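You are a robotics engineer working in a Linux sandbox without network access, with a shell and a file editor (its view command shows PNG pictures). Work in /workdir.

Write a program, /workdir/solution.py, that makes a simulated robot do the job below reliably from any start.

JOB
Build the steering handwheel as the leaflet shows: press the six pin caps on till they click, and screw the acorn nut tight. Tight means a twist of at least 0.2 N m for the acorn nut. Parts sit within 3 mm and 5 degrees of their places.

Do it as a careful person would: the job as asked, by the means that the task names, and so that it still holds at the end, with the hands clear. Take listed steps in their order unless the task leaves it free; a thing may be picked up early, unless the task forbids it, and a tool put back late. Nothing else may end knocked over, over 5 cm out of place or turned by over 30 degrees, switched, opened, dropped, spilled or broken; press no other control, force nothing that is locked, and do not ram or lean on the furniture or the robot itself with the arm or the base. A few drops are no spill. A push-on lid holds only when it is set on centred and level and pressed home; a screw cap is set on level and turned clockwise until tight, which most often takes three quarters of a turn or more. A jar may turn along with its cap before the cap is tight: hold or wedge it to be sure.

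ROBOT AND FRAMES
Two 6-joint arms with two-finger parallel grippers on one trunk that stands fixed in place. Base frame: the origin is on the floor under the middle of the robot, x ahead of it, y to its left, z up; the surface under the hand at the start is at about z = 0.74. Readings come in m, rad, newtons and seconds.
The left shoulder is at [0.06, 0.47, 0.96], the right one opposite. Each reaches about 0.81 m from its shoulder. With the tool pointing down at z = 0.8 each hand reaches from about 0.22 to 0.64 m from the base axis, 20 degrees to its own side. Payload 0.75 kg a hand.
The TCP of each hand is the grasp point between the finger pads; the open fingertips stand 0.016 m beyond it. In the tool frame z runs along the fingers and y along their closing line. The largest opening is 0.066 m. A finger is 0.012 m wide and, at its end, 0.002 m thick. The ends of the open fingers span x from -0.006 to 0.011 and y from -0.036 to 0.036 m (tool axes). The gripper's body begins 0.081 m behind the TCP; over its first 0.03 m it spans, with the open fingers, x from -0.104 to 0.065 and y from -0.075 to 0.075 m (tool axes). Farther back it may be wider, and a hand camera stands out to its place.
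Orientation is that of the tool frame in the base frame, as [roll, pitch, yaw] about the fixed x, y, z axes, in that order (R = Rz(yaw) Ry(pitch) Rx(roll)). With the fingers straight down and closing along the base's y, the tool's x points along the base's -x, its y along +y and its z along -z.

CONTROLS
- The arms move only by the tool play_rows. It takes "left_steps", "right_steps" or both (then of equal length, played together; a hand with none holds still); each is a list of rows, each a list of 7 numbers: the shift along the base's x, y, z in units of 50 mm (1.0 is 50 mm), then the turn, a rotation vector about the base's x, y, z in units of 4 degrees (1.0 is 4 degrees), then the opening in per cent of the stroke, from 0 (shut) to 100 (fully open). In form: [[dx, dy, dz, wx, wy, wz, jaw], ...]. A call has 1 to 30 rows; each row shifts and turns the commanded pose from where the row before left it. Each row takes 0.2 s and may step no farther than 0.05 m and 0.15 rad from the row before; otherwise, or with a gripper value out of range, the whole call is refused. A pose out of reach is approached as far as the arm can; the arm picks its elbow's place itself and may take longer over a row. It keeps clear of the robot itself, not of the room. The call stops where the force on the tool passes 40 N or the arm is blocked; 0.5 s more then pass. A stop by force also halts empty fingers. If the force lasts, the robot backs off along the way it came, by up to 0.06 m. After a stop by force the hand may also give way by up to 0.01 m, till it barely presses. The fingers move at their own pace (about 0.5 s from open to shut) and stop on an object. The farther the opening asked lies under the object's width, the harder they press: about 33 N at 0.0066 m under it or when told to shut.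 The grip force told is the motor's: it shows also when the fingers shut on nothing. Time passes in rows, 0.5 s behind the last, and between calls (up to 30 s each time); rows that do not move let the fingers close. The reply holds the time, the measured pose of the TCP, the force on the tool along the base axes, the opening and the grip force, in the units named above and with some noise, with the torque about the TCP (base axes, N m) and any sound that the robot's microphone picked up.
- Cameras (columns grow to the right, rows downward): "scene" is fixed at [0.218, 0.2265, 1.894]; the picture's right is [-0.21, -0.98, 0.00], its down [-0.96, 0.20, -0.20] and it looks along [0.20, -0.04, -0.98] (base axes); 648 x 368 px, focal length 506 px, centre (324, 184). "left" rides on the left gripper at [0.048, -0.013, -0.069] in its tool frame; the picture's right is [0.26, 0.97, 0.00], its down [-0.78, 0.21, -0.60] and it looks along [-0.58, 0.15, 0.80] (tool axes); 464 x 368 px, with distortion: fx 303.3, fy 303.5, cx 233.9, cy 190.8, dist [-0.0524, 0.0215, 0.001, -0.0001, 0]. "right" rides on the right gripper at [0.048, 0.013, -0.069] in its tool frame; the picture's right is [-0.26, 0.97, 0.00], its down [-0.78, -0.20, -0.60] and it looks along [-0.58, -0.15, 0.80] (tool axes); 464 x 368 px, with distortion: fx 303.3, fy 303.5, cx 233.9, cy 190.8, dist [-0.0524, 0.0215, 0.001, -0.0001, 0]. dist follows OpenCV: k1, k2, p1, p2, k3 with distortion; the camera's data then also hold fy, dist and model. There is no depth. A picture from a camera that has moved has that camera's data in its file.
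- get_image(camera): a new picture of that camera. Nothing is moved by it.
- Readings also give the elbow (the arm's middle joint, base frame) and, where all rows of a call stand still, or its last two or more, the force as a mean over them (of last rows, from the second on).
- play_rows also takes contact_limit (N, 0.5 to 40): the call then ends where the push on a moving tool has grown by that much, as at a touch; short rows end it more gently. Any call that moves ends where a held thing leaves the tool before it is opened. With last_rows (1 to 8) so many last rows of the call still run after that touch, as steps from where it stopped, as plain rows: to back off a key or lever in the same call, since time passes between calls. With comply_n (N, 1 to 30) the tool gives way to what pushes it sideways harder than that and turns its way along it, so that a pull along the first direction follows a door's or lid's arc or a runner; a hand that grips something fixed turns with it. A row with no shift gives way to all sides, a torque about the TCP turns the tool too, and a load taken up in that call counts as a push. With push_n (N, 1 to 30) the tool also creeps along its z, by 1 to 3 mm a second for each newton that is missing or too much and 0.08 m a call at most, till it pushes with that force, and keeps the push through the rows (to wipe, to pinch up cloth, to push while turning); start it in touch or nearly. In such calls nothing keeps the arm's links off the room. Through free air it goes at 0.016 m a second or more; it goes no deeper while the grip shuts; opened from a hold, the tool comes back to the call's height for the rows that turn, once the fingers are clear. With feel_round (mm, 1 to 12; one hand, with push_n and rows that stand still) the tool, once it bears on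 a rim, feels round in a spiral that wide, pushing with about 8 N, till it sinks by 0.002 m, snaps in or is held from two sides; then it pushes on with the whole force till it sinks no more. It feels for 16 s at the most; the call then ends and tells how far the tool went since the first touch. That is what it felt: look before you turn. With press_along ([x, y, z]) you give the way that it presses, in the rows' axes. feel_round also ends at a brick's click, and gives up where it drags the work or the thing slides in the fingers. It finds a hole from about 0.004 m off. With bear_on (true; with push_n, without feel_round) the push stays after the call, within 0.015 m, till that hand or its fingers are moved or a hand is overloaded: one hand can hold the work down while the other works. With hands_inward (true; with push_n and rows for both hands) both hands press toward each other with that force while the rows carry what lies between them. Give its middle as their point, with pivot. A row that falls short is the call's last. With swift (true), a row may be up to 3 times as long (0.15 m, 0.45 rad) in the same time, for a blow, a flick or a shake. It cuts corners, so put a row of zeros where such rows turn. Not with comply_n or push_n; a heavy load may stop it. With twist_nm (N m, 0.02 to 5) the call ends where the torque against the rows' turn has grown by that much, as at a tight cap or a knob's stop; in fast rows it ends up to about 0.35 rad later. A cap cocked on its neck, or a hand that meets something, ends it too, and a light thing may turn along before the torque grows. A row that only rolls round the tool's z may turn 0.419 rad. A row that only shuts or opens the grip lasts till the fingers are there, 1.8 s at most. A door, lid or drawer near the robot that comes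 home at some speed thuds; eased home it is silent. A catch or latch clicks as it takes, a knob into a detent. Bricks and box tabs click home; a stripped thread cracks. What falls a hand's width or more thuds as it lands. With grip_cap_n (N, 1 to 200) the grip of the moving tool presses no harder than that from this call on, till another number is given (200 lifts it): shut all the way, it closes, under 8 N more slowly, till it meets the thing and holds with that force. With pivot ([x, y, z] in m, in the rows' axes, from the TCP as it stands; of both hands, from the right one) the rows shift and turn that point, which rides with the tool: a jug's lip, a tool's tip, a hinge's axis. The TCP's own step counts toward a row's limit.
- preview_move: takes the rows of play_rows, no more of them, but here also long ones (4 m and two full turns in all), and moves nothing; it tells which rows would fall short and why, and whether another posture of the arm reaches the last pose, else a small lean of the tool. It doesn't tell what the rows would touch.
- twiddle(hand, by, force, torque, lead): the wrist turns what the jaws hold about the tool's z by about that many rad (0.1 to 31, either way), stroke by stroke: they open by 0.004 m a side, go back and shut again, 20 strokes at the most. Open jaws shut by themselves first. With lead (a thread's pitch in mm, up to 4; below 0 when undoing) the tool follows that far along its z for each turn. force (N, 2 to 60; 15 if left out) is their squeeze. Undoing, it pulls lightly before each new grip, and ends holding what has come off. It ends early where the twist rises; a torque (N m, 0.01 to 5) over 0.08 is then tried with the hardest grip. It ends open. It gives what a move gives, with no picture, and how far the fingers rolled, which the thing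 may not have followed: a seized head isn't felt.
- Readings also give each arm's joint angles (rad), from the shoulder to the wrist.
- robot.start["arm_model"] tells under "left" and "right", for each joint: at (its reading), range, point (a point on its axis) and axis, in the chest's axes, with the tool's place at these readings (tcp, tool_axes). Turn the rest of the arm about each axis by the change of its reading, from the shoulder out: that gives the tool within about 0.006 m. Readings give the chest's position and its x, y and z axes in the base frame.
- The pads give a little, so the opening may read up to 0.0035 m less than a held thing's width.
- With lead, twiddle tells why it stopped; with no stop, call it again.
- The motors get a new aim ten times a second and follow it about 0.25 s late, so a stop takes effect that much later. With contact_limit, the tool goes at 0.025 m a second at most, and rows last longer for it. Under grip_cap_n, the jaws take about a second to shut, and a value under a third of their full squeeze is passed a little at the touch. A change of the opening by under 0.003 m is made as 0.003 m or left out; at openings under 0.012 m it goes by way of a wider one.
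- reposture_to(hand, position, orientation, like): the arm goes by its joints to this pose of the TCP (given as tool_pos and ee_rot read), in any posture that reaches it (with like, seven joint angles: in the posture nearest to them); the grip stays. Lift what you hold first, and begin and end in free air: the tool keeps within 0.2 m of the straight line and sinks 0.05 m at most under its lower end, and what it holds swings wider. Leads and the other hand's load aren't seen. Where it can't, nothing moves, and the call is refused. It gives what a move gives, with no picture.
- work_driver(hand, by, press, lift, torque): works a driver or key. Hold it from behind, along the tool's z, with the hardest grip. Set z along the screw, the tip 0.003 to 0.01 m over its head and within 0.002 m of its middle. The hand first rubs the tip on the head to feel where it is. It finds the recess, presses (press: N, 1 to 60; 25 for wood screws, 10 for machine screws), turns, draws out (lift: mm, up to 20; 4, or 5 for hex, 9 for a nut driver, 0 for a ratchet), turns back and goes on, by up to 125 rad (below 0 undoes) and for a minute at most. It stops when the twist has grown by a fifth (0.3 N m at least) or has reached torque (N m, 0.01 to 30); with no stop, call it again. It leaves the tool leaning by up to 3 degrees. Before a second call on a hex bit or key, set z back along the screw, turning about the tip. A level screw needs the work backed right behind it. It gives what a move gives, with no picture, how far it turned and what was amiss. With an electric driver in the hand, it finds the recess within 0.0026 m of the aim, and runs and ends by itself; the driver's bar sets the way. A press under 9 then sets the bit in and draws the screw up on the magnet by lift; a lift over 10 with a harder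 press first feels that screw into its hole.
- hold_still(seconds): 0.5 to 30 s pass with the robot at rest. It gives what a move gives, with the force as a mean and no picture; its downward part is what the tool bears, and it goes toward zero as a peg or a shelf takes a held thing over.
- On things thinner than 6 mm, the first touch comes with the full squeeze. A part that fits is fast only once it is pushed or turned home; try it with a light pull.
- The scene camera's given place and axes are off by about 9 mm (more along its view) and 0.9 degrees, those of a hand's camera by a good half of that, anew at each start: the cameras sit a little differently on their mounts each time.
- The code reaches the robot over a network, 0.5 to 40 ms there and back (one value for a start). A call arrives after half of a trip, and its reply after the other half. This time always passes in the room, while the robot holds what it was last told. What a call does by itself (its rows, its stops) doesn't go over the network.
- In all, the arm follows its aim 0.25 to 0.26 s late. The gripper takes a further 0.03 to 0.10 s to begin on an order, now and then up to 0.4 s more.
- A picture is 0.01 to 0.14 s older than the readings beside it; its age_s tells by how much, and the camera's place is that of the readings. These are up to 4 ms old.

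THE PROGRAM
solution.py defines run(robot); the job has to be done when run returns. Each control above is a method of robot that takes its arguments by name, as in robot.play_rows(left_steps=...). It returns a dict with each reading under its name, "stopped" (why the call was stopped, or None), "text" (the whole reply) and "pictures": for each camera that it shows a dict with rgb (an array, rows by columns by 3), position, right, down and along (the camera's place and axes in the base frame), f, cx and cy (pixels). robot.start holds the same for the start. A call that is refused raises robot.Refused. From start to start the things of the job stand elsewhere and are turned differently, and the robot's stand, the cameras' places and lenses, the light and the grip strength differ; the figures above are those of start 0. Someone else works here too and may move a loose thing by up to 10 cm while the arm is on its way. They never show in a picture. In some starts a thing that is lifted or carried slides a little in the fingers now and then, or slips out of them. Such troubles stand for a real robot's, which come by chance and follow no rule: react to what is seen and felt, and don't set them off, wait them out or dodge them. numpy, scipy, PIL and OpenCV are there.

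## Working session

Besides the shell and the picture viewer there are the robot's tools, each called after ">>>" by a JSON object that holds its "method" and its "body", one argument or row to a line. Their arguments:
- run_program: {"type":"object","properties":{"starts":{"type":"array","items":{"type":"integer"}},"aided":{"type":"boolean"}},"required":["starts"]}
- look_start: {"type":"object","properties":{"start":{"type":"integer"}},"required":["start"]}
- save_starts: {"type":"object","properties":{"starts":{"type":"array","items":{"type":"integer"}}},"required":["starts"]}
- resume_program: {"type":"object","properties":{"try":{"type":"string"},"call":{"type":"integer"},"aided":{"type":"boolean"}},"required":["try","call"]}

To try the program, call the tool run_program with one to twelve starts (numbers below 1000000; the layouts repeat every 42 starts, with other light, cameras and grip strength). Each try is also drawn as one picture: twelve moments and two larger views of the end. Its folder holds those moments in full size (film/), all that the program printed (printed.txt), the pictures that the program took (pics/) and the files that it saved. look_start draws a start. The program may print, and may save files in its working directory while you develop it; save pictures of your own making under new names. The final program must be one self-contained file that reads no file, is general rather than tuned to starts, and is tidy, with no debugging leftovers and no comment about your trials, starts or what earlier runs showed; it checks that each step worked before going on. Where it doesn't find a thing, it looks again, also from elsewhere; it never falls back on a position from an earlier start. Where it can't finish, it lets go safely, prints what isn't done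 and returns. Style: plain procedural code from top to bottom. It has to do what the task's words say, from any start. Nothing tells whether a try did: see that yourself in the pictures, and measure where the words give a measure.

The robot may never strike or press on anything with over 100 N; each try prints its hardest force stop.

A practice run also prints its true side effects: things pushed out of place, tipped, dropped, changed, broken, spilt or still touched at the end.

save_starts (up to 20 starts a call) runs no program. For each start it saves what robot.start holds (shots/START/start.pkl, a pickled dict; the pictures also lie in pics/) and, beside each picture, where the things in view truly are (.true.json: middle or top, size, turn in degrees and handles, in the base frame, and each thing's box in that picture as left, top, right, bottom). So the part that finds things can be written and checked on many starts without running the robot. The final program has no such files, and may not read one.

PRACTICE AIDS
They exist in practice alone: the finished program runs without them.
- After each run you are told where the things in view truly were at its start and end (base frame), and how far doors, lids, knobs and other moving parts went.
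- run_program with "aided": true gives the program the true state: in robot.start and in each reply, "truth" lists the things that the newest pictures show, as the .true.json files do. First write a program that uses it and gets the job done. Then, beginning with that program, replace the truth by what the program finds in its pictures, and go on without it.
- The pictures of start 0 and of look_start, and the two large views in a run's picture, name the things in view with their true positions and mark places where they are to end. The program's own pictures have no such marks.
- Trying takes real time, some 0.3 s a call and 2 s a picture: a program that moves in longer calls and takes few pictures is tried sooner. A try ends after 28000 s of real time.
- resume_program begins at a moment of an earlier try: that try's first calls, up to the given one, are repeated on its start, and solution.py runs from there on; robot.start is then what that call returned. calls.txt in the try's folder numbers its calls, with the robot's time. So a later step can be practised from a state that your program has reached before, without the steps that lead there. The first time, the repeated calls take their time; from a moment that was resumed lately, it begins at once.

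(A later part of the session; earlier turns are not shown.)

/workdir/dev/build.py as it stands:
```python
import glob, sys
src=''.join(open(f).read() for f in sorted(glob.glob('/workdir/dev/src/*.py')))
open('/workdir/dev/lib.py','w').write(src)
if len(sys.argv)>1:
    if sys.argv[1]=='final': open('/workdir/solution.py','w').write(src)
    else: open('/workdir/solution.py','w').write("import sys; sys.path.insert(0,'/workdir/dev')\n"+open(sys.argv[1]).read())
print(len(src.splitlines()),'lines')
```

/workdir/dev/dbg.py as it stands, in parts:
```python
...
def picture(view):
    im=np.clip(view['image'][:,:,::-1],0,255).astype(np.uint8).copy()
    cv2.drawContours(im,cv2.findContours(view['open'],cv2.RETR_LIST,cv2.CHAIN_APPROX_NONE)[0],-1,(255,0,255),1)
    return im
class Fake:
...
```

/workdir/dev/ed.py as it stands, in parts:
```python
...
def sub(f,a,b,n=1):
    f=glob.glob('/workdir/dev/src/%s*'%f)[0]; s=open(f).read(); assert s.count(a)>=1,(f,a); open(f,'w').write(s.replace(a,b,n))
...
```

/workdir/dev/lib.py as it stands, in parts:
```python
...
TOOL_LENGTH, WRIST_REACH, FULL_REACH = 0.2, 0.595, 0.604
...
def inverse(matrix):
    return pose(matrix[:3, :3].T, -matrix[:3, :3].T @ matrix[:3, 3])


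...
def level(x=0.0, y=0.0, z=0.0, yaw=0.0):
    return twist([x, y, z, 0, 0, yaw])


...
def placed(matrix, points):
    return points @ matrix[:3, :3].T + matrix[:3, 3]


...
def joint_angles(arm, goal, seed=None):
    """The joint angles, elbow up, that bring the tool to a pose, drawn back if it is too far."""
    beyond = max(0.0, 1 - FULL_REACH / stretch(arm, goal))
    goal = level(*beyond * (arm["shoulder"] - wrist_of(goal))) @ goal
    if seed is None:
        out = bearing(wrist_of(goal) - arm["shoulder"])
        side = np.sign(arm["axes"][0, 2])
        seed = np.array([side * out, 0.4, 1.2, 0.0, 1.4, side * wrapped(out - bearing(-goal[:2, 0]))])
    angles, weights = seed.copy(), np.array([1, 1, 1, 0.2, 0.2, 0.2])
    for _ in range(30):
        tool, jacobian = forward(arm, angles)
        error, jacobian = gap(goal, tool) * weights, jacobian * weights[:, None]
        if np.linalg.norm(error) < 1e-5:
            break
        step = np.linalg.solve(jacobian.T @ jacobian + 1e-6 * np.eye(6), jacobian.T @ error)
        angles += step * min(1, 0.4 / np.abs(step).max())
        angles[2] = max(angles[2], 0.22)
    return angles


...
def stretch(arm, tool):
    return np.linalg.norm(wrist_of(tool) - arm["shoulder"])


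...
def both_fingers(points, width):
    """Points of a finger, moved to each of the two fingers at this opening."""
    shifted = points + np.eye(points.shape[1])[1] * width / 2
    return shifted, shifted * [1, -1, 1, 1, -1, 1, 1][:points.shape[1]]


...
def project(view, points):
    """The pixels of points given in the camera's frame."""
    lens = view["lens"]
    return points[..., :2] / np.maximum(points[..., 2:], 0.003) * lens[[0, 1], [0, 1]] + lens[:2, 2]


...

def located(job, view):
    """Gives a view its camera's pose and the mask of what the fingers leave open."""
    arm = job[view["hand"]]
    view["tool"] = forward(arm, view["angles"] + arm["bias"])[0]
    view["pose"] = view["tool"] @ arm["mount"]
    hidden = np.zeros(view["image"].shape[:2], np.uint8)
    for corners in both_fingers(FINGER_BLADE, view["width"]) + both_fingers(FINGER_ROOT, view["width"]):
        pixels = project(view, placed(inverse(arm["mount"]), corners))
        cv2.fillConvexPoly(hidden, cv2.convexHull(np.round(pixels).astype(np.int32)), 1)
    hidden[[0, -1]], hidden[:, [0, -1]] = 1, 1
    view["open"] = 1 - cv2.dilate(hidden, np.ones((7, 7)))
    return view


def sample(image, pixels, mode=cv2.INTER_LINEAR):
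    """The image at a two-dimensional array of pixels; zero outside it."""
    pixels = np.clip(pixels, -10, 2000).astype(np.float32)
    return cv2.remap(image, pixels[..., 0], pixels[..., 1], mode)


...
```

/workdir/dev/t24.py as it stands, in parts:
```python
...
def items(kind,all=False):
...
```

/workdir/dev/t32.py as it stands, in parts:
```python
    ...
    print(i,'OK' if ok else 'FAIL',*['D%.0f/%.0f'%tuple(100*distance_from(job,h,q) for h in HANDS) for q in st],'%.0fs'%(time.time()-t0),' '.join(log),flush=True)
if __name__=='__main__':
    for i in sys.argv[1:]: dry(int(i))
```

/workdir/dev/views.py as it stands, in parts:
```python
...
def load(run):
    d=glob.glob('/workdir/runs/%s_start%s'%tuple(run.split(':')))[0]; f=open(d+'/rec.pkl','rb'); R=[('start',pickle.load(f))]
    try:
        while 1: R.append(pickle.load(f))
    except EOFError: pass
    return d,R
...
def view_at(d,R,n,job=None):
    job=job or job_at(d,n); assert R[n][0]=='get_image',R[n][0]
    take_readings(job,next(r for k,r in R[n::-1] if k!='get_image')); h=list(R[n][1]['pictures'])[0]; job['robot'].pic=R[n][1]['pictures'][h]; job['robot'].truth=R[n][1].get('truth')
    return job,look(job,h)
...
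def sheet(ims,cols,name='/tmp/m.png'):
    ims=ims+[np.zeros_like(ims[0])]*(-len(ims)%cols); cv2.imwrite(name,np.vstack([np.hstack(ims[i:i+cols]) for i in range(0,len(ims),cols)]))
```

View /tmp/m.png

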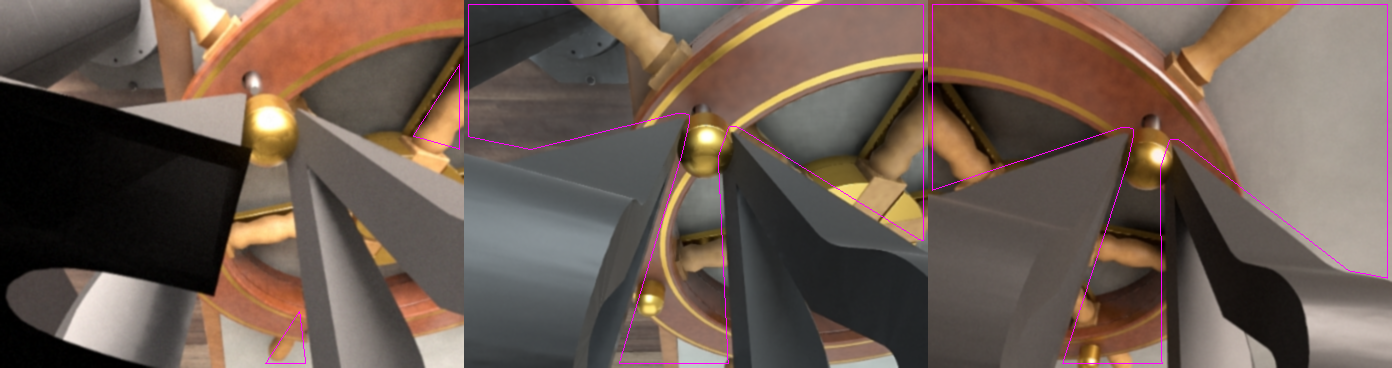

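```bash
cd /workdir/dev && cat src/30_shapes.py; python - <<'E'
from views import *
for s in (62,64,65,69,70,71,72,73,74,75,76,77):
    d=glob.glob('/workdir/runs/040_start%d'%s)[0]; job=pickle.load(open(d+'/job_end.pkl','rb'))
    print(s,*[ (job[h]['mount'][:3,3]*1e3).round(0) for h in HANDS])
E
```

```text
# ---------------------------------------------------------------- shapes of the parts
# An outline is an array of edge points: position, direction, and shade. The shade is 1 or -1
# where it is known that the edge's right or left side, seen from above, is the brighter.

def line(start, end, count):
    start, along = np.array(start, float), np.subtract(end, start)
    points = start + (np.arange(count)[:, None] + 0.5) / count * along
    return np.c_[points, np.tile(along / np.linalg.norm(along), (count, 1)), np.zeros(count)]


def arc(radius, z, count, span=(0, 2 * np.pi), x=0.0, shade=0):
    cos, sin = heading(span[0] + (np.arange(count) + 0.5) / count * (span[1] - span[0]))
    ones = np.ones(count)
    return np.c_[x + radius * cos, radius * sin, z * ones, -sin, cos, 0 * ones, shade * ones]


def placed_edges(matrix, edges):
    return np.c_[placed(matrix, edges[:, :3]), edges[:, 3:6] @ matrix[:3, :3].T, edges[:, 6]]


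def sixfold(edges):
    return np.vstack([placed_edges(level(yaw=k * SIXTH), np.vstack(edges)) for k in range(6)])


def block(ends, count):
    half, edges = SPOKE_SIDE / 2, []
    for z in (0, SPOKE_SIDE):
        edges += [line([ends[0], y, z], [ends[1], y, z], count) for y in (-half, half)]
        edges += [line([x, -half, z], [x, half, z], 6) for x in ends]
    return edges + [line([x, y, 0], [x, y, SPOKE_SIDE], 5) for x in ends for y in (-half, half)]


def turned(profile, eye, count, at=np.eye(4)):
    """The two sides, seen from eye, of a body turned about z. Profile rows are (z, radius)."""
    profile, eye = np.array(profile), placed(inverse(at), eye)
    steps = np.diff(profile, axis=0)
    lengths = np.r_[0, np.cumsum(np.hypot(*steps.T))]
    spots = (np.arange(count) + 0.5) / count * lengths[-1]
    z, radius = (np.interp(spots, lengths, column) for column in profile.T)
    slope = (steps[:, 1] / steps[:, 0])[np.searchsorted(lengths, spots) - 1]
    cosine = (radius - slope * (z - eye[2])) / np.hypot(*eye[:2])
    sides = []
    for sign in (-1, 1):
        cos, sin = heading(bearing(eye) + sign * np.arccos(np.clip(cosine, -1, 1)))
        points = np.c_[radius * cos, radius * sin, z]
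        along = np.cross(np.c_[cos, sin, -slope], points - eye)
        along /= np.linalg.norm(along, axis=1)[:, None]
        sides.append(np.c_[points, along, np.zeros(count)][np.abs(cosine) < 1])
    return placed_edges(at, np.vstack(sides))


def dome(radius, base, top):
    return [(base + (top - base) * np.sin(a), radius * np.cos(a)) for a in np.linspace(0, np.pi / 2, 24)]


def rounded(profile, eye, count):
    """The curved parts of the outline, seen from eye, of a convex body turned about z."""
    z, radius = np.array(profile).T
    sight = ([0, 0, z.mean()] - eye) / np.linalg.norm([0, 0, z.mean()] - eye)
    side = np.r_[heading(bearing(sight) + np.pi / 2), 0]
    normals = heading((np.arange(count) + 0.5) * 2 * np.pi / count).T @ [side, np.cross(sight, side)]
    flat = np.hypot(normals[:, :1], normals[:, 1:2])
    outermost = np.argmax(flat * radius + normals[:, 2:] * z, axis=1)
    points = np.c_[normals[:, :2] / flat * radius[outermost, None], z[outermost]]
    return np.c_[points, np.cross(normals, sight), np.zeros(count)]


def inside_turned(profile, z, radius):
    return radius < np.interp(z, *np.array(profile).T, left=0, right=0) - 0.0003


def folded(points):
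    """Radius, and x, |y| and z within the nearest of six sectors."""
    radius = np.hypot(points[:, 0], points[:, 1])
    x, y = radius * heading(wrapped(bearing(points.T), SIXTH))
    return radius, x, np.abs(y), points[:, 2]


def frame_sector():
    edges = [arc(BOSS_RADIUS, RIM_TOP, 5, (0, SIXTH))]
    for radius, count in ((RIM_IN, 20), (RIM_OUT, 24), (HUB_RADIUS, 7)):
        cut = np.arcsin(SLOT_HALF / radius)
        edges += [arc(radius, RIM_TOP, count, (cut, SIXTH - cut)), arc(radius, SLOT_FLOOR, 4, (-cut, cut))]
    edges += [arc(radius, 0, 14, (0, SIXTH)) for radius in (RIM_IN, RIM_OUT)]
    inner, outer, hub = np.sqrt(np.square([RIM_IN, RIM_OUT, HUB_RADIUS]) - SLOT_HALF ** 2)
    for y in (-SLOT_HALF, SLOT_HALF):
        for z, count in ((RIM_TOP, 10), (SLOT_FLOOR, 5)):
            edges += [line([inner, y, z], [outer, y, z], count), line([BOSS_RADIUS, y, z], [hub, y, z], count - 2)]
        edges += [line([x, y, SLOT_FLOOR], [x, y, RIM_TOP], 5) for x in (inner, outer, hub)]
    return edges + [line([HUB_RADIUS, y, RIB_TOP], [RIM_IN, y, RIB_TOP], 12) for y in (-RIB_HALF, RIB_HALF)]


FRAME_EDGES = sixfold(frame_sector())
RING_EDGES = sixfold([arc(radius, z, 14, (0, SIXTH)) for radius in (RIM_IN + 0.0005, RIM_OUT - 0.0005)
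                      for z in (0, RING_HEIGHT)]
                     + [arc(radius, RING_HEIGHT, 14, (0, SIXTH), shade=shade)
                        for stripe in STRIPES for radius, shade in zip(stripe, (1, -1))]
                     + [arc(HOLE_RADIUS, RING_HEIGHT, 24, x=PIN_CIRCLE)])
SPOKE_EDGES = np.vstack(block(SPOKE_FOOT, 8) + block(SPOKE_BLOCK, 12) + [arc(HOLE_RADIUS, SPOKE_SIDE, 20)])
SPOKE_AXIS = twist([0, 0, SPOKE_SIDE / 2, 0, np.pi / 2, 0])
SPOKE_WAIST = np.array([(-66.8, 7), (-61, 8.4), (-55, 6.8), (-47, 8.5), (-40, 8.1), (-32, 6.5), (-25.5, 8.4),
                        (-19.5, 7.1)]) / 1000
SPOKE_HANDLE = np.array([(19.5, 7.1), (24, 8.4), (27, 6.3), (32, 5.9), (45, 7.8), (58, 8.8), (68, 8.3), (73, 6.2),
                         (76, 1)]) / 1000
PLATE_EDGES = np.vstack([arc(HUB_RADIUS, z, 60) for z in (0, PLATE_FLANGE)]
                        + [arc(BOSS_RADIUS, z, 30) for z in (PLATE_FLANGE, PLATE_HEIGHT)]
                        + [arc(PLATE_HOLE, PLATE_HEIGHT, 20)])
CAP_PROFILE = [(0, CAP_RADIUS), (CAP_WALL, CAP_RADIUS)] + dome(CAP_DOME, CAP_WALL, CAP_HEIGHT)[1:]
NUT_PROFILE = dome(NUT_DOME, NUT_WALL, NUT_HEIGHT)
NUT_EDGE = NUT_FLAT / np.sqrt(3)
NUT_EDGES = sixfold([line([NUT_FLAT, -NUT_EDGE, z], [NUT_FLAT, NUT_EDGE, z], 6) for z in (0, NUT_WALL)]
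                    + [line([NUT_FLAT, NUT_EDGE, 0], [NUT_FLAT, NUT_EDGE, NUT_WALL], 6)])


def post(radius, foot, top, eye, at):
    sides = turned([(foot, radius), (top - 0.002, radius)], eye, 12, at)
    return np.vstack([sides, placed_edges(at, arc(radius - 0.001, top, 10))])


def outline(kind, eye):
    """All edges of a part, in its own frame, for a camera at eye."""
    if kind == "frame":
        pins = [post(PIN_RADIUS, SLOT_FLOOR + 0.004, PIN_TOP, eye, level(*PIN_CIRCLE * heading(k * SIXTH)))
                for k in range(6)]
        return np.vstack([FRAME_EDGES, post(STUD_RADIUS, RIM_TOP + 0.002, STUD_TOP, eye, np.eye(4))] + pins)
    if kind == "spoke":
        return np.vstack([SPOKE_EDGES] + [turned(side, eye, 20, SPOKE_AXIS) for side in (SPOKE_WAIST, SPOKE_HANDLE)])
    if kind == "plate":
        return np.vstack([PLATE_EDGES, turned([(PLATE_FLANGE, BOSS_RADIUS), (PLATE_HEIGHT, BOSS_RADIUS)], eye, 5)])
    if kind == "cap":
        near = bearing(eye) + np.array([-1.1, 1.1])
        rise = eye[2] / np.linalg.norm(eye)
        rims = [rim for rim, shown in ((arc(CAP_RADIUS, CAP_WALL, 20, near), rise > 0),
                                       (arc(CAP_RADIUS, 0, 20, near), rise < 0.35),
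                                       (arc(HOLE_RADIUS, 0, 16), rise < -0.3)) if shown]
        return np.vstack([rounded(CAP_PROFILE, eye, 48), turned(CAP_PROFILE[:2], eye, 6)] + rims)
    if kind == "nut":
        return np.vstack([NUT_EDGES, rounded(NUT_PROFILE, eye, 40)])
    return RING_EDGES


def inside(kind, points):
    """Which points, in a part's own frame, lie inside it."""
    if kind == "spoke":
        x, y, z = points[:, 0], np.abs(points[:, 1]), np.abs(points[:, 2] - SPOKE_SIDE / 2)
        square = ((x > SPOKE_FOOT[0]) & (x < SPOKE_FOOT[1])) | (np.abs(x) < SPOKE_BLOCK[1])
        return np.where(square, np.maximum(y, z) < SPOKE_SIDE / 2,
                        inside_turned(np.vstack([SPOKE_WAIST, SPOKE_HANDLE]), x, np.hypot(y, z)))
    radius, x, y, z = folded(points)
    rim = (radius > RIM_IN) & (radius < RIM_OUT)
    if kind == "frame":
        slotted = (rim | (radius < HUB_RADIUS)) & (z < np.where(y > SLOT_HALF, RIM_TOP, SLOT_FLOOR))
        pins = (np.hypot(x - PIN_CIRCLE, y) < PIN_RADIUS - 0.0002) & (z < PIN_TOP)
        middle = z < np.where(radius < STUD_RADIUS - 0.0002, STUD_TOP, RIM_TOP)
        return slotted | pins | (middle & (radius < BOSS_RADIUS)) | ((radius < RIM_IN) & (y < RIB_HALF) & (z < RIB_TOP))
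    if kind == "plate":
        return (radius < HUB_RADIUS) & (z < np.where(radius < BOSS_RADIUS - 0.0002, PLATE_HEIGHT, PLATE_FLANGE))
    if kind == "cap":
        return inside_turned(CAP_PROFILE, z, radius)
    if kind == "nut":
        return np.where(z < NUT_WALL, x < NUT_FLAT, inside_turned(NUT_PROFILE, z, radius))
    return rim & (z < RING_HEIGHT)


# Half length, half width and height of a box round each part.
BOUNDS = {"frame": (RIM_OUT, RIM_OUT, STUD_TOP), "ring": (RIM_OUT, RIM_OUT, RING_HEIGHT),
          "spoke": (-SPOKE_FOOT[0], SPOKE_SIDE / 2, SPOKE_SIDE), "plate": (HUB_RADIUS, HUB_RADIUS, PLATE_HEIGHT),
          "cap": (CAP_RADIUS, CAP_RADIUS, CAP_HEIGHT), "nut": (2 * NUT_EDGE, 2 * NUT_EDGE, NUT_HEIGHT)}


# The angles, in degrees, by which a part may have fallen over.
FALLS = {"spoke": (90,), "cap": (90, 115, 140, 165), "nut": (90, 124), "plate": (), "ring": ()}


def body_pose(thing):
    """A thing's own frame. One that has "fallen" is turned about its middle, and its pose stays level."""
    if not thing.get("fallen"):
        return thing["pose"]
    middle, axis = BOUNDS[thing["kind"]][2] / 2, np.eye(3)[0 if thing["kind"] == "spoke" else 1]
    return thing["pose"] @ twist([0, 0, middle, *axis * thing["fallen"] * DEG]) @ level(z=-middle)


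def within(things, points, shaped=True):
    """Which points of the room lie inside one of these things, or else in the box round one."""
    hit = np.zeros(points.shape[:-1], bool)
    for thing in things:
        local = placed(inverse(body_pose(thing)), points)
        near = (np.abs(local) < BOUNDS[thing["kind"]]).all(-1) & (local[..., 2] > 0)
        hit[near] |= inside(thing["kind"], local[near]) if shaped else True
    return hit


def footprint(thing):
    """Discs, as x, y and radius, that cover a thing seen from above."""
    length, radius, height = BOUNDS[thing["kind"]]
    middles = np.array([[0, 0, height / 2]])
    if thing["kind"] == "spoke":
        middles, radius = middles + np.linspace(0.008 - length, SPOKE_END - 0.008, 11)[:, None] * [1, 0, 0], 0.011
    return np.c_[placed(thing["pose"], middles)[:, :2], np.full(len(middles), radius)]


def distance_to(discs, points):
    """How far points lie outside the nearest of these discs."""
    return (np.linalg.norm(points[..., None, :2] - discs[:, :2], axis=-1) - discs[:, 2]).min(-1)


def apart(discs, others):
    return (distance_to(discs, others) - others[:, 2]).min()


# A finger in the tool frame, y counted from its pad: the blade and the bulge at its root.
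FINGER_BLADE = np.array([[8.9, 0, 14.8], [-1.3, 0, 14.2], [8.9, 1.5, 14.8], [-1.3, 1.5, 14.2],
                         [30, 4.5, -50], [22.5, 29, -50], [-24, 6, -50], [-24, 29, -50]]) / 1000
FINGER_ROOT = np.array([[30, 5, -50], [37, 6, -59], [30, 34, -50], [36, 34, -59], [0, 6, -60], [0, 60, -56]]) / 1000
FINGER_EDGES = np.vstack([line([0.0093, 0.0007, 0.0131], [0.0162, 0.0149, -0.02], 20),
                          line([-0.0019, 0.0001, 0.0119], [-0.0167, 0.00425, -0.03], 20),
                          line([0.0074, 0.00017, 0.01476], [-0.0002, -0.00006, 0.01419], 10)])


def both_fingers(points, width):
    """Points of a finger, moved to each of the two fingers at this opening."""
    shifted = points + np.eye(points.shape[1])[1] * width / 2
    return shifted, shifted * [1, -1, 1, 1, -1, 1, 1][:points.shape[1]]
62 [ 49. -15. -73.] [ 45.  11. -67.]
64 [ 49.  -5. -73.] [ 48.  15. -71.]
65 [ 43. -18. -62.] [ 49.  13. -70.]
69 [ 52. -13. -73.] [ 46.   8. -62.]
70 [ 45. -18. -68.] [ 47.  20. -73.]
71 [ 45. -13. -70.] [ 48.  12. -70.]
72 [ 48. -13. -73.] [ 49.  14. -72.]
73 [ 35. -18. -65.] [ 48.  16. -68.]
74 [ 53.  -9. -73.] [ 40.   7. -69.]
75 [ 45.  -8. -62.] [ 51.  16. -80.]
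76 [ 51. -13. -73.] [ 36.  11. -62.]
77 [ 54. -15. -78.] [ 47.  14. -67.]
```

```bash
cd /workdir/dev && cat > t80.py <<'E'
from views import *
def pick(run,h,w):
    d,R=load(run); job=pickle.load(open(d+'/job_end.pkl','rb')); job['robot']=Fake(); best=None
    for n,(k,r) in enumerate(R):
        if k=='get_image' and h in r['pictures']:
            ww=next(q for kk,q in R[n::-1] if kk!='get_image')[h+'_width']
            if best is None or abs(ww-w)<best[0]-1e-4: best=(abs(ww-w),n)
    job,v=view_at(d,R,best[1],job); return job,v
if __name__=='__main__':
    ims=[]; keep=[]
    for run,h,w in (('040:73','left',.0145),('040:73','left',.03),('040:73','left',.046),('040:76','right',.04),('040:76','right',.053),('040:76','right',.066),('040:74','right',.0145),('040:65','left',.0145),('040:69','right',.0145)):
        job,v=pick(run,h,w); keep.append((run,h,job[h]['mount'],v)); im=picture(v); im=(255*(im/255)**.6).astype(np.uint8); cv2.putText(im,'%s %s %.1f'%(run,h,v['width']*1e3),(3,360),0,.5,(0,255,255)); ims.append(im)
    sheet(ims,3); pickle.dump(keep,open('/tmp/keep.pkl','wb'))
E
python t80.py
```

```text
(no output)
```

View /tmp/m.png

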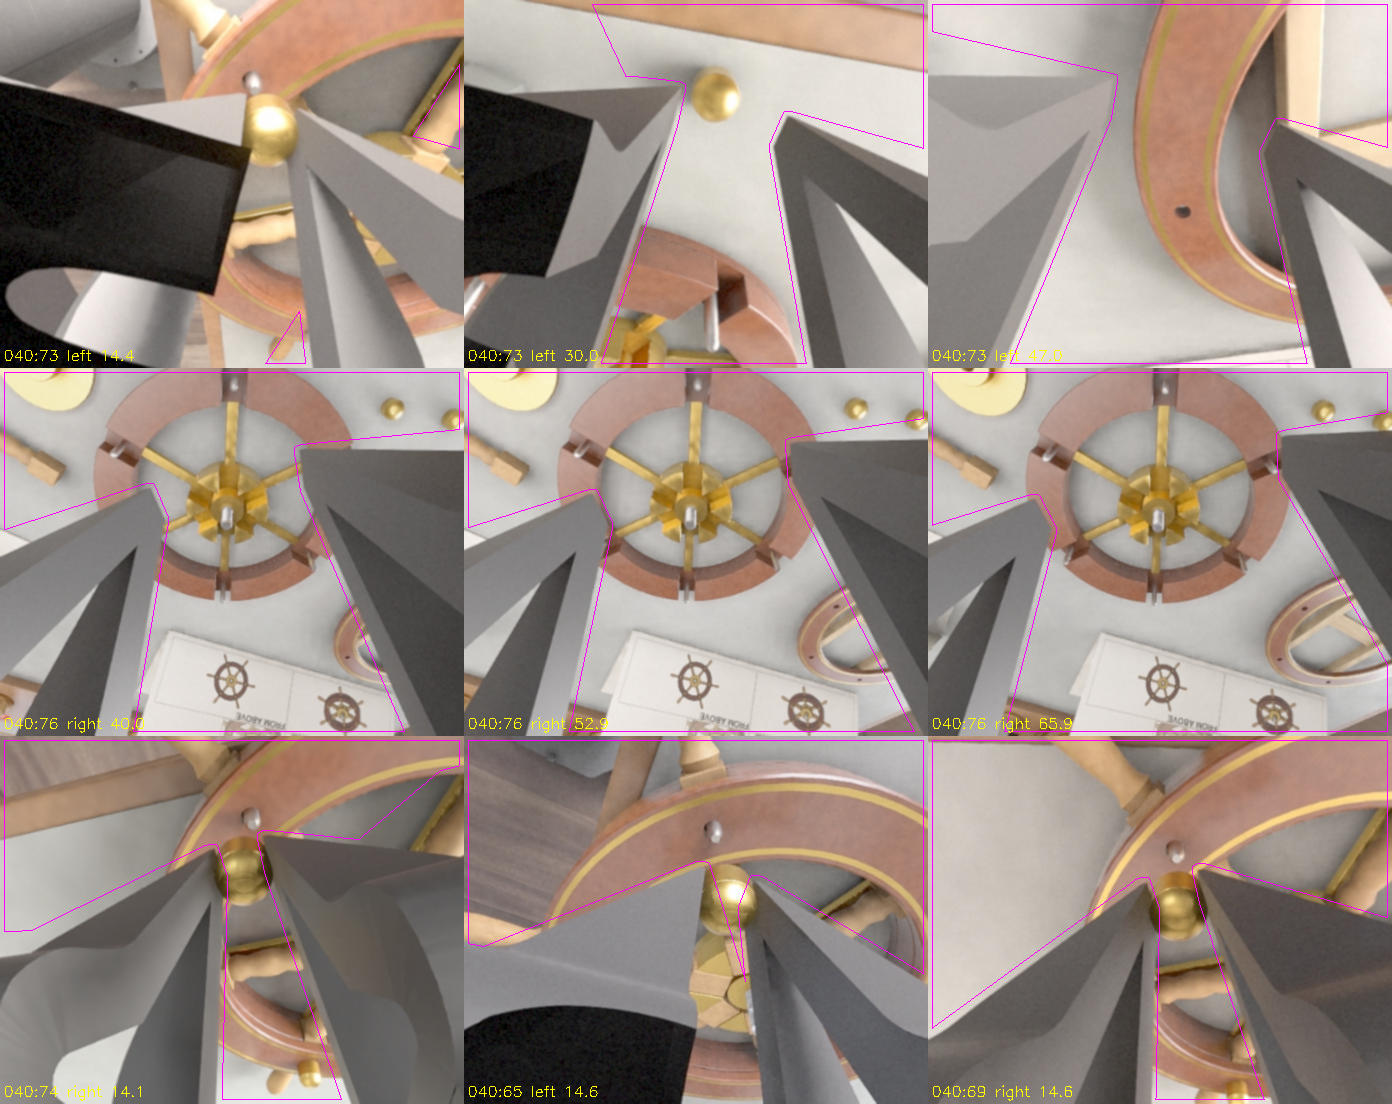

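```bash
cd /workdir/dev && cat > t81.py <<'E'
from views import *
keep=pickle.load(open('/tmp/keep.pkl','rb'))
def ray(k,px):
    run,h,m,v=keep[k]; d=np.linalg.inv(v['lens'])@np.r_[px,1]; return m[:3,3]+[0,v['width']/2,0],m[:3,:3]@d
for a,b in (((250,150),(129,120)),((213,293),(81,277))):
    (p,d),(q,e)=ray(0,a),ray(1,b); t=np.linalg.lstsq(np.c_[d,-e],q-p,rcond=None)[0]; print('depth',t*1e3,'pt',(p+t[0]*d)*1e3,(q+t[1]*e)*1e3)
for k,pts in ((0,[(0,75),(95,107),(60,268),(5,290),(30,330)]),(7,[(232,290),(120,272),(0,292),(225,360)])):
    for px in pts:
        p,d=ray(k,px); print(k,px,((p+0.019*d)*1e3).round(1))
E
python t81.py
```

```text
depth [19.9  18.68] pt [ 26.03  -6.79 -47.51] [ 26.1   -6.79 -47.47]
depth [18.88 17.59] pt [ 19.05  -7.37 -53.77] [ 18.91  -7.36 -53.98]
0 (0, 75) [ 26.  -23.  -45.5]
0 (95, 107) [ 26.  -16.9 -46.7]
0 (60, 268) [ 17.7 -16.9 -52.8]
0 (5, 290) [ 15.7 -20.  -53.6]
0 (30, 330) [ 14.2 -18.  -55.1]
7 (232, 290) [ 27.6  -7.1 -50.8]
7 (120, 272) [ 26.7 -14.1 -50.1]
7 (0, 292) [ 23.8 -21.1 -50.9]
7 (225, 360) [ 24.1  -6.6 -53.4]
```

```bash
cd /workdir/dev && cat ed.py && python - <<'E'
from ed import *
sub('40','''        pixels = project(view, placed(inverse(arm["mount"]), corners))
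        cv2.fillConvexPoly(hidden, cv2.convexHull(np.round(pixels).astype(np.int32)), 1)
''','''        pixels = project(view, beyond(placed(inverse(arm["mount"]), corners), 0.018))
        if len(pixels):
            cv2.fillConvexPoly(hidden, cv2.convexHull(np.round(pixels).astype(np.int32)), 1)
''')
sub('40','''def located(job, view):''','''def beyond(corners, depth):
    """The corners of a convex body, cut off where it comes too near for the camera to show it."""
    near, far = corners[corners[:, 2] < depth], corners[corners[:, 2] >= depth]
    return np.vstack([far] + [a + (b - a) * (depth - a[2]) / (b[2] - a[2]) for a in near for b in far])


def located(job, view):''')
sub('20','''    beyond = max(0.0, 1 - FULL_REACH / stretch(arm, goal))
    goal = level(*beyond * (arm''','''    excess = max(0.0, 1 - FULL_REACH / stretch(arm, goal))
    goal = level(*excess * (arm''')
E
python build.py; python t80.py
```

```text
import glob
def sub(f,a,b,n=1):
    f=glob.glob('/workdir/dev/src/%s*'%f)[0]; s=open(f).read(); assert s.count(a)>=1,(f,a); open(f,'w').write(s.replace(a,b,n))
def func(f,name,text):
    """replaces a top-level function"""
    import re
    f=glob.glob('/workdir/dev/src/%s*'%f)[0]; s=open(f).read(); m=re.search(r'^def %s\(.*?(?=^\S|\Z)'%name,s[:],re.S|re.M)
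    a=m.start(); m2=re.compile(r'\n\n\n(?=\S)|\n\Z').search(s,a); text=text.strip('\n')
    open(f,'w').write(s[:a]+text+s[m2.start():] if text else s[:a-3]+s[m2.start():])
2132 lines
```

View /tmp/m.png

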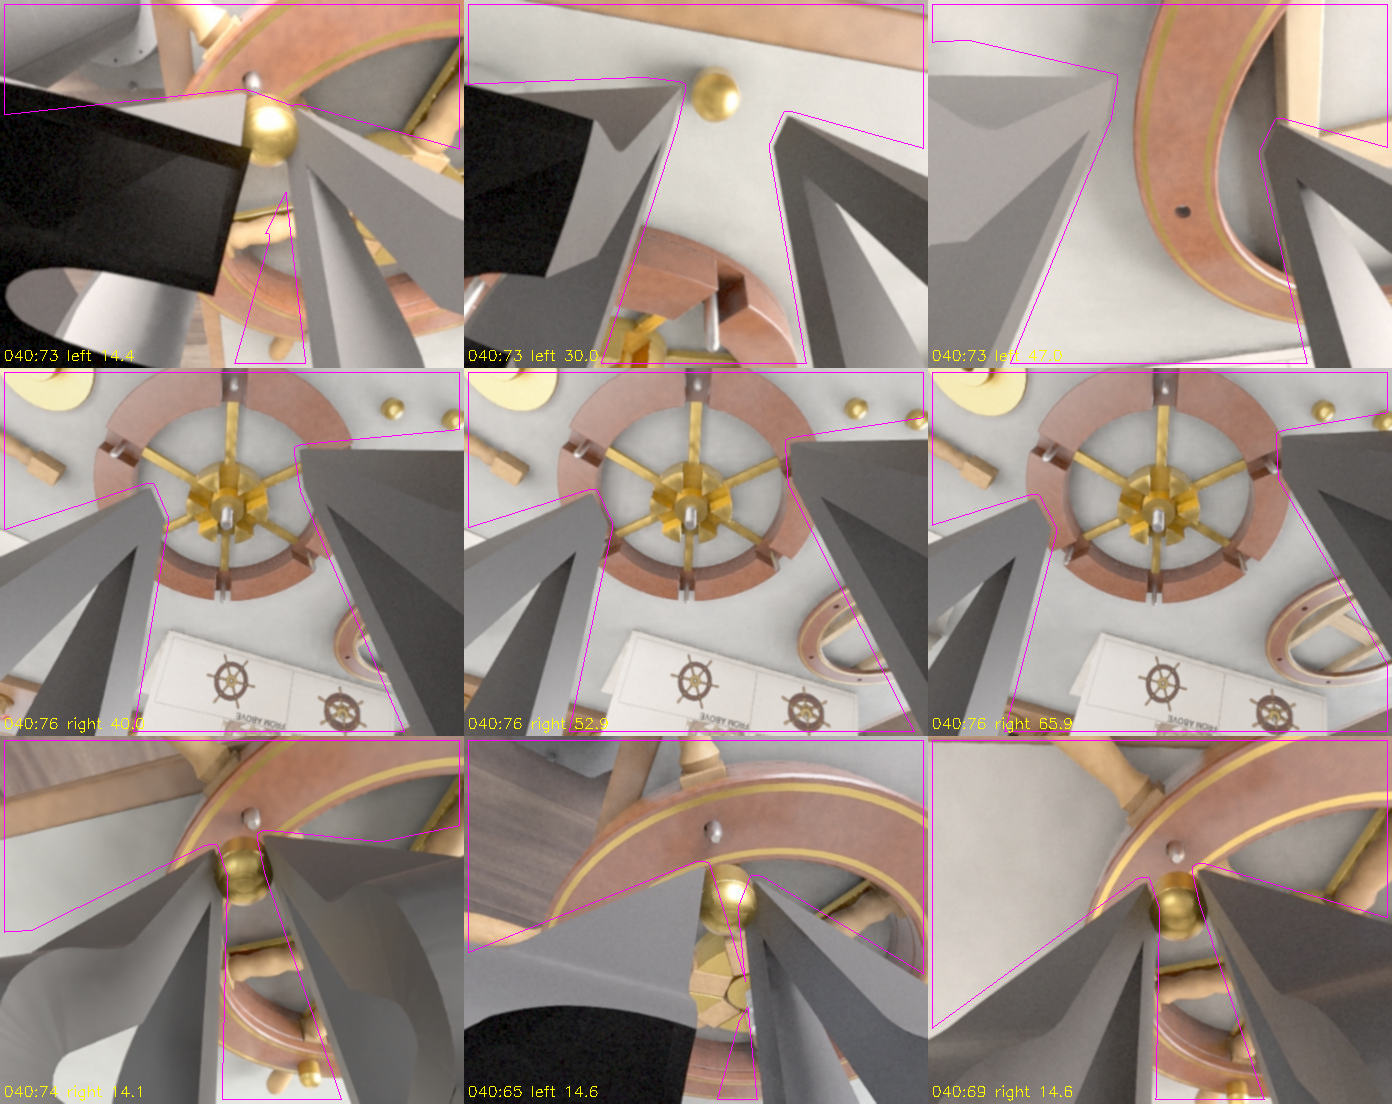

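```bash
cd /workdir/dev && python - <<'E'
from ed import *
sub('30','[30, 4.5, -50], [22.5, 29, -50], [-24, 6, -50]','[30, 6.8, -50], [22.5, 29, -50], [-24, 6, -50]')
sub('30','[[30, 5, -50], [37, 6, -59], [30, 34, -50], [36, 34, -59], [0, 6, -60], [0, 60, -56]]','[[30, 7, -50], [37, 8, -59], [30, 34, -50], [36, 34, -59], [0, 8, -60], [0, 60, -56]]')
E
python build.py; cat > t82.py <<'E'
from t80 import *
ims=[]
for run,h in (('040:73','left'),('040:65','left'),('040:74','right'),('040:70','left'),('040:70','right'),('040:75','left'),('040:75','right'),('040:62','right'),('040:72','left'),('040:71','left'),('040:64','left'),('040:69','right')):
    job,v=pick(run,h,.0145); im=picture(v); im=(255*(im/255)**.6).astype(np.uint8); im=cv2.resize(im,None,fx=.75,fy=.75,interpolation=cv2.INTER_AREA); cv2.putText(im,'%s %s %.1f'%(run,h,v['width']*1e3),(3,270),0,.5,(0,255,255)); ims.append(im)
sheet(ims,4)
E
python t82.py
```

```text
2132 lines
```

View /tmp/m.png

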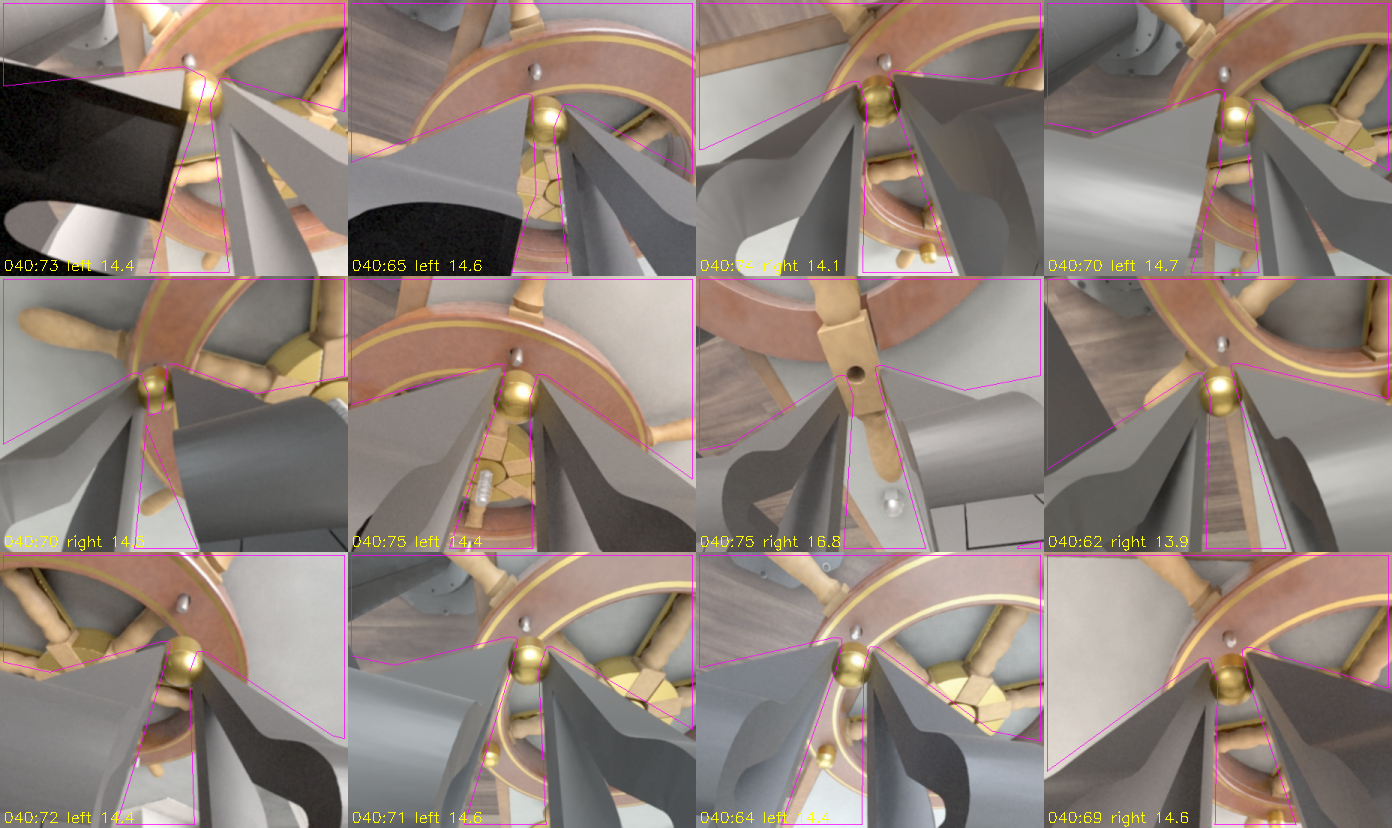

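```bash
cd /workdir/dev && cat > t83.py <<'E'
from views import *
G=np.stack(np.meshgrid(np.arange(0,48,1.),np.arange(0,24,.5),np.arange(-66,-20,2.),indexing='ij'),-1)/1000
carved=np.zeros((2,)+G.shape[:3])
for s in (62,64,65,69,70,71,72,73,74,75,77):
    d,R=load('040:%d'%s); job=pickle.load(open(d+'/job_end.pkl','rb')); acc={}; last=None
    for k,r in R:
        if k!='get_image': last=r; continue
        for h,p in r['pictures'].items():
            if h=='scene': continue
            w=round(last[h+'_width']*1e3)
            if w>34: continue
            lens=np.array([[p['f'],0,p['cx']],[0,p['fy'],p['cy']],[0,0,1]]); im=cv2.undistort(p['rgb'],lens,np.array(p['dist'],float)).astype(np.float32)
            im=cv2.GaussianBlur(im,(0,0),1); col=(np.log((im[...,0]+4)/(im[...,2]+4))>.5)&(im[...,0]>70)
            a=acc.setdefault((h,w),[0,lens,last[h+'_width']]); a[0]=a[0]|col
    for (h,w),(m,lens,ww) in acc.items():
        m=cv2.erode(m.astype(np.uint8),np.ones((3,3)))
        for i,P in enumerate(both_fingers(G.reshape(-1,3),ww)):
            q=placed(inverse(job[h]['mount']),P); u=project({'lens':lens},q).reshape(G.shape[0],-1,2)
            carved[i]+=((sample(m,u,cv2.INTER_NEAREST).reshape(-1)>0)&(q[:,2]>.021)).reshape(G.shape[:3])
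c=carved.sum(0)>=2
print('z\\x  '+' '.join('%4d'%x for x in range(10,48,2)))
for k in range(G.shape[2]):
    print('%4d '%round(G[0,0,k,2]*1e3)+' '.join('%4.1f'%(0.5*(np.flatnonzero(c[x,:,k]).max()+1) if c[x,:,k].any() else 0) for x in range(10,48,2)))
E
python t83.py
```

```text
z\x    10   12   14   16   18   20   22   24   26   28   30   32   34   36   38   40   42   44   46
 -66  0.0  0.0  0.0  0.0  0.0  2.0  0.0  2.0  0.0  2.5  2.0  2.0  1.0  0.0  0.0  0.0  0.0  0.0  0.0
 -64  0.0  0.0  0.0  0.0  0.0  3.0  0.0  2.5  2.5  2.0  2.0  3.5  3.5  3.5  0.0  0.0  0.0  0.0  0.0
 -62  0.0  0.0  0.0  3.5  1.5  6.5  5.5  7.0  7.0  6.5  5.5  3.5  3.5  2.5  0.5  0.0  0.0  0.0  0.0
 -60  3.0  2.5  1.5  5.5  6.5  6.5  6.5  6.5  6.5  8.0  6.5  5.5  5.5  2.5 15.0  6.5  2.5  0.0  0.0
 -58  6.5  5.5  6.5  6.5  6.5  7.0  6.5  7.0  8.0  8.5  8.5  9.0  6.0 16.5 16.0 17.0 11.5  5.5  0.0
 -56  6.5 10.0  9.5  9.5  8.5  7.5  8.0  8.0  8.0  8.0  8.5  9.0 20.0 18.5 18.0 18.5 18.5 13.5  8.0
 -54 13.5 13.5 12.5 11.0  8.5  7.5  7.5  7.5  7.5  8.0  8.0 24.0 22.0 19.0 19.5 20.0 19.0 18.0 14.5
 -52 16.5 21.5 21.0  9.5  7.0  7.0  7.0  7.5  7.5  7.5  8.5 24.0 24.0 24.0 21.0 21.0 19.0 20.0 16.0
 -50 23.0 21.5 12.5  6.5  7.0  7.0  7.0  7.0  7.5  7.5 24.0 24.0 24.0 24.0 23.5 21.0 20.0 20.0 17.0
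 -48 21.5 13.5  6.0  6.5  6.5  6.5  6.5  7.0  7.0 24.0 24.0 24.0 24.0 24.0 23.5 23.5 21.5 21.0 18.0
 -46 15.0  5.5  6.0  6.0  6.0  6.5  6.5  6.5 23.5 24.0 24.0 24.0 24.0 24.0 24.0 24.0 22.5 22.0 18.5
 -44  7.0  5.5  5.5  5.5  6.0  6.0  6.5  7.5 24.0 24.0 24.0 24.0 24.0 24.0 24.0 24.0 23.5 23.0 18.0
 -42  6.0  5.0  5.5  5.5  5.5  6.0  6.5 24.0 24.0 24.0 24.0 24.0 24.0 24.0 24.0 24.0 24.0 22.0 17.0
 -40  5.5  5.0  5.0  5.5  5.5  6.0 24.0 24.0 24.0 24.0 24.0 24.0 24.0 24.0 24.0 24.0 24.0 23.0 16.5
 -38  5.0  5.0  5.0  5.0  6.0 24.0 24.0 24.0 24.0 24.0 24.0 24.0 24.0 24.0 24.0 24.0 24.0 23.5 16.0
 -36  4.5  4.5  5.0  5.5  5.5 24.0 24.0 24.0 24.0 24.0 24.0 24.0 24.0 24.0 24.0 24.0 24.0 22.5 16.5
 -34  4.5  4.5  5.0  5.5 24.0 24.0 24.0 24.0 24.0 24.0 24.0 24.0 24.0 24.0 24.0 24.0 24.0 22.0 18.0
 -32  4.5  4.5  5.0  5.0 24.0 24.0 24.0 24.0 24.0 24.0 24.0 24.0 24.0 24.0 24.0 24.0 24.0 21.0 19.5
 -30  4.0  4.5  5.0 24.0 24.0 24.0 24.0 24.0 24.0 24.0 24.0 24.0 24.0 24.0 24.0 24.0 24.0 22.5 16.0
 -28  4.5  4.5  4.5 24.0 24.0 24.0 24.0 24.0 24.0 24.0 24.0 24.0 24.0 24.0 24.0 24.0 24.0 24.0 18.5
 -26  4.0  4.5 24.0 24.0 24.0 24.0 24.0 24.0 24.0 24.0 24.0 24.0 24.0 24.0 24.0 24.0 24.0 24.0 21.0
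 -24  4.0  4.0 24.0 24.0 24.0 24.0 24.0 24.0 24.0 24.0 24.0 24.0 24.0 24.0 24.0 24.0 24.0 24.0 23.0
 -22  4.0 24.0 24.0 24.0 24.0 24.0 24.0 24.0 24.0 24.0 24.0 24.0 24.0 24.0 24.0 24.0 24.0 24.0 21.5
```

```bash
cd /workdir/dev && sed -i "s|0.5\*(np.flatnonzero(c\[x,:,k\]).max()+1) if c\[x,:,k\].any() else 0|0.5*(4+np.flatnonzero(~c[x,4:,k]).min()) if (~c[x,4:,k]).any() else 99|; s|for k in range(G.shape\[2\])|for k in range(3,16)|" t83.py && python t83.py
```

```text
z\x    10   12   14   16   18   20   22   24   26   28   30   32   34   36   38   40   42   44   46
 -60  2.0  2.5  2.0  5.5  3.5  6.5  6.5  6.5  6.5  8.0  6.5  5.5  5.5  2.5  2.0  2.0  2.5  2.0  2.0
 -58  2.5  5.5  6.5  6.5  6.5  7.0  6.5  7.0  8.0  8.5  8.5  9.0  6.0  5.0  4.5  6.5  6.5  5.5  2.0
 -56  6.5 10.0  9.5  9.5  8.5  7.5  8.0  8.0  8.0  8.0  8.5  9.0  6.0  6.0  9.0  7.5 10.5 13.5  8.0
 -54 13.5 13.5 12.5 11.0  8.5  7.5  7.5  7.5  7.5  8.0  8.0  9.5  6.0 19.0 19.5 17.5 14.5 14.5  8.5
 -52 16.5 15.5 14.0  9.5  7.0  7.0  7.0  7.5  7.5  7.5  8.5  9.0 99.0 99.0 21.0 20.0 19.0 19.0  9.0
 -50 18.5 15.5 12.5  6.5  7.0  7.0  7.0  7.0  7.5  7.5 10.5 99.0 99.0 99.0 23.5 21.0 20.0 20.0 12.0
 -48 18.5 13.5  6.0  6.5  6.5  6.5  6.5  7.0  7.0  8.0 99.0 99.0 99.0 99.0 23.5 23.5 21.5 21.0 18.0
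 -46 15.0  5.5  6.0  6.0  6.0  6.5  6.5  6.5  7.5 99.0 99.0 99.0 99.0 99.0 99.0 99.0 22.5 22.0 18.5
 -44  7.0  5.5  5.5  5.5  6.0  6.0  6.5  7.5  7.5 99.0 99.0 99.0 99.0 99.0 99.0 99.0 23.5 23.0 18.0
 -42  6.0  5.0  5.5  5.5  5.5  6.0  6.5  7.0 99.0 99.0 99.0 99.0 99.0 99.0 99.0 99.0 99.0 22.0 17.0
 -40  5.5  5.0  5.0  5.5  5.5  6.0  6.5  7.0 99.0 99.0 99.0 99.0 99.0 99.0 99.0 99.0 99.0 23.0 16.5
 -38  5.0  5.0  5.0  5.0  6.0  6.0  6.5 99.0 99.0 99.0 99.0 99.0 99.0 99.0 99.0 99.0 99.0 23.5 16.0
 -36  4.5  4.5  5.0  5.5  5.5  6.0  6.5 99.0 99.0 99.0 99.0 99.0 99.0 99.0 99.0 99.0 99.0 22.5 16.5
```

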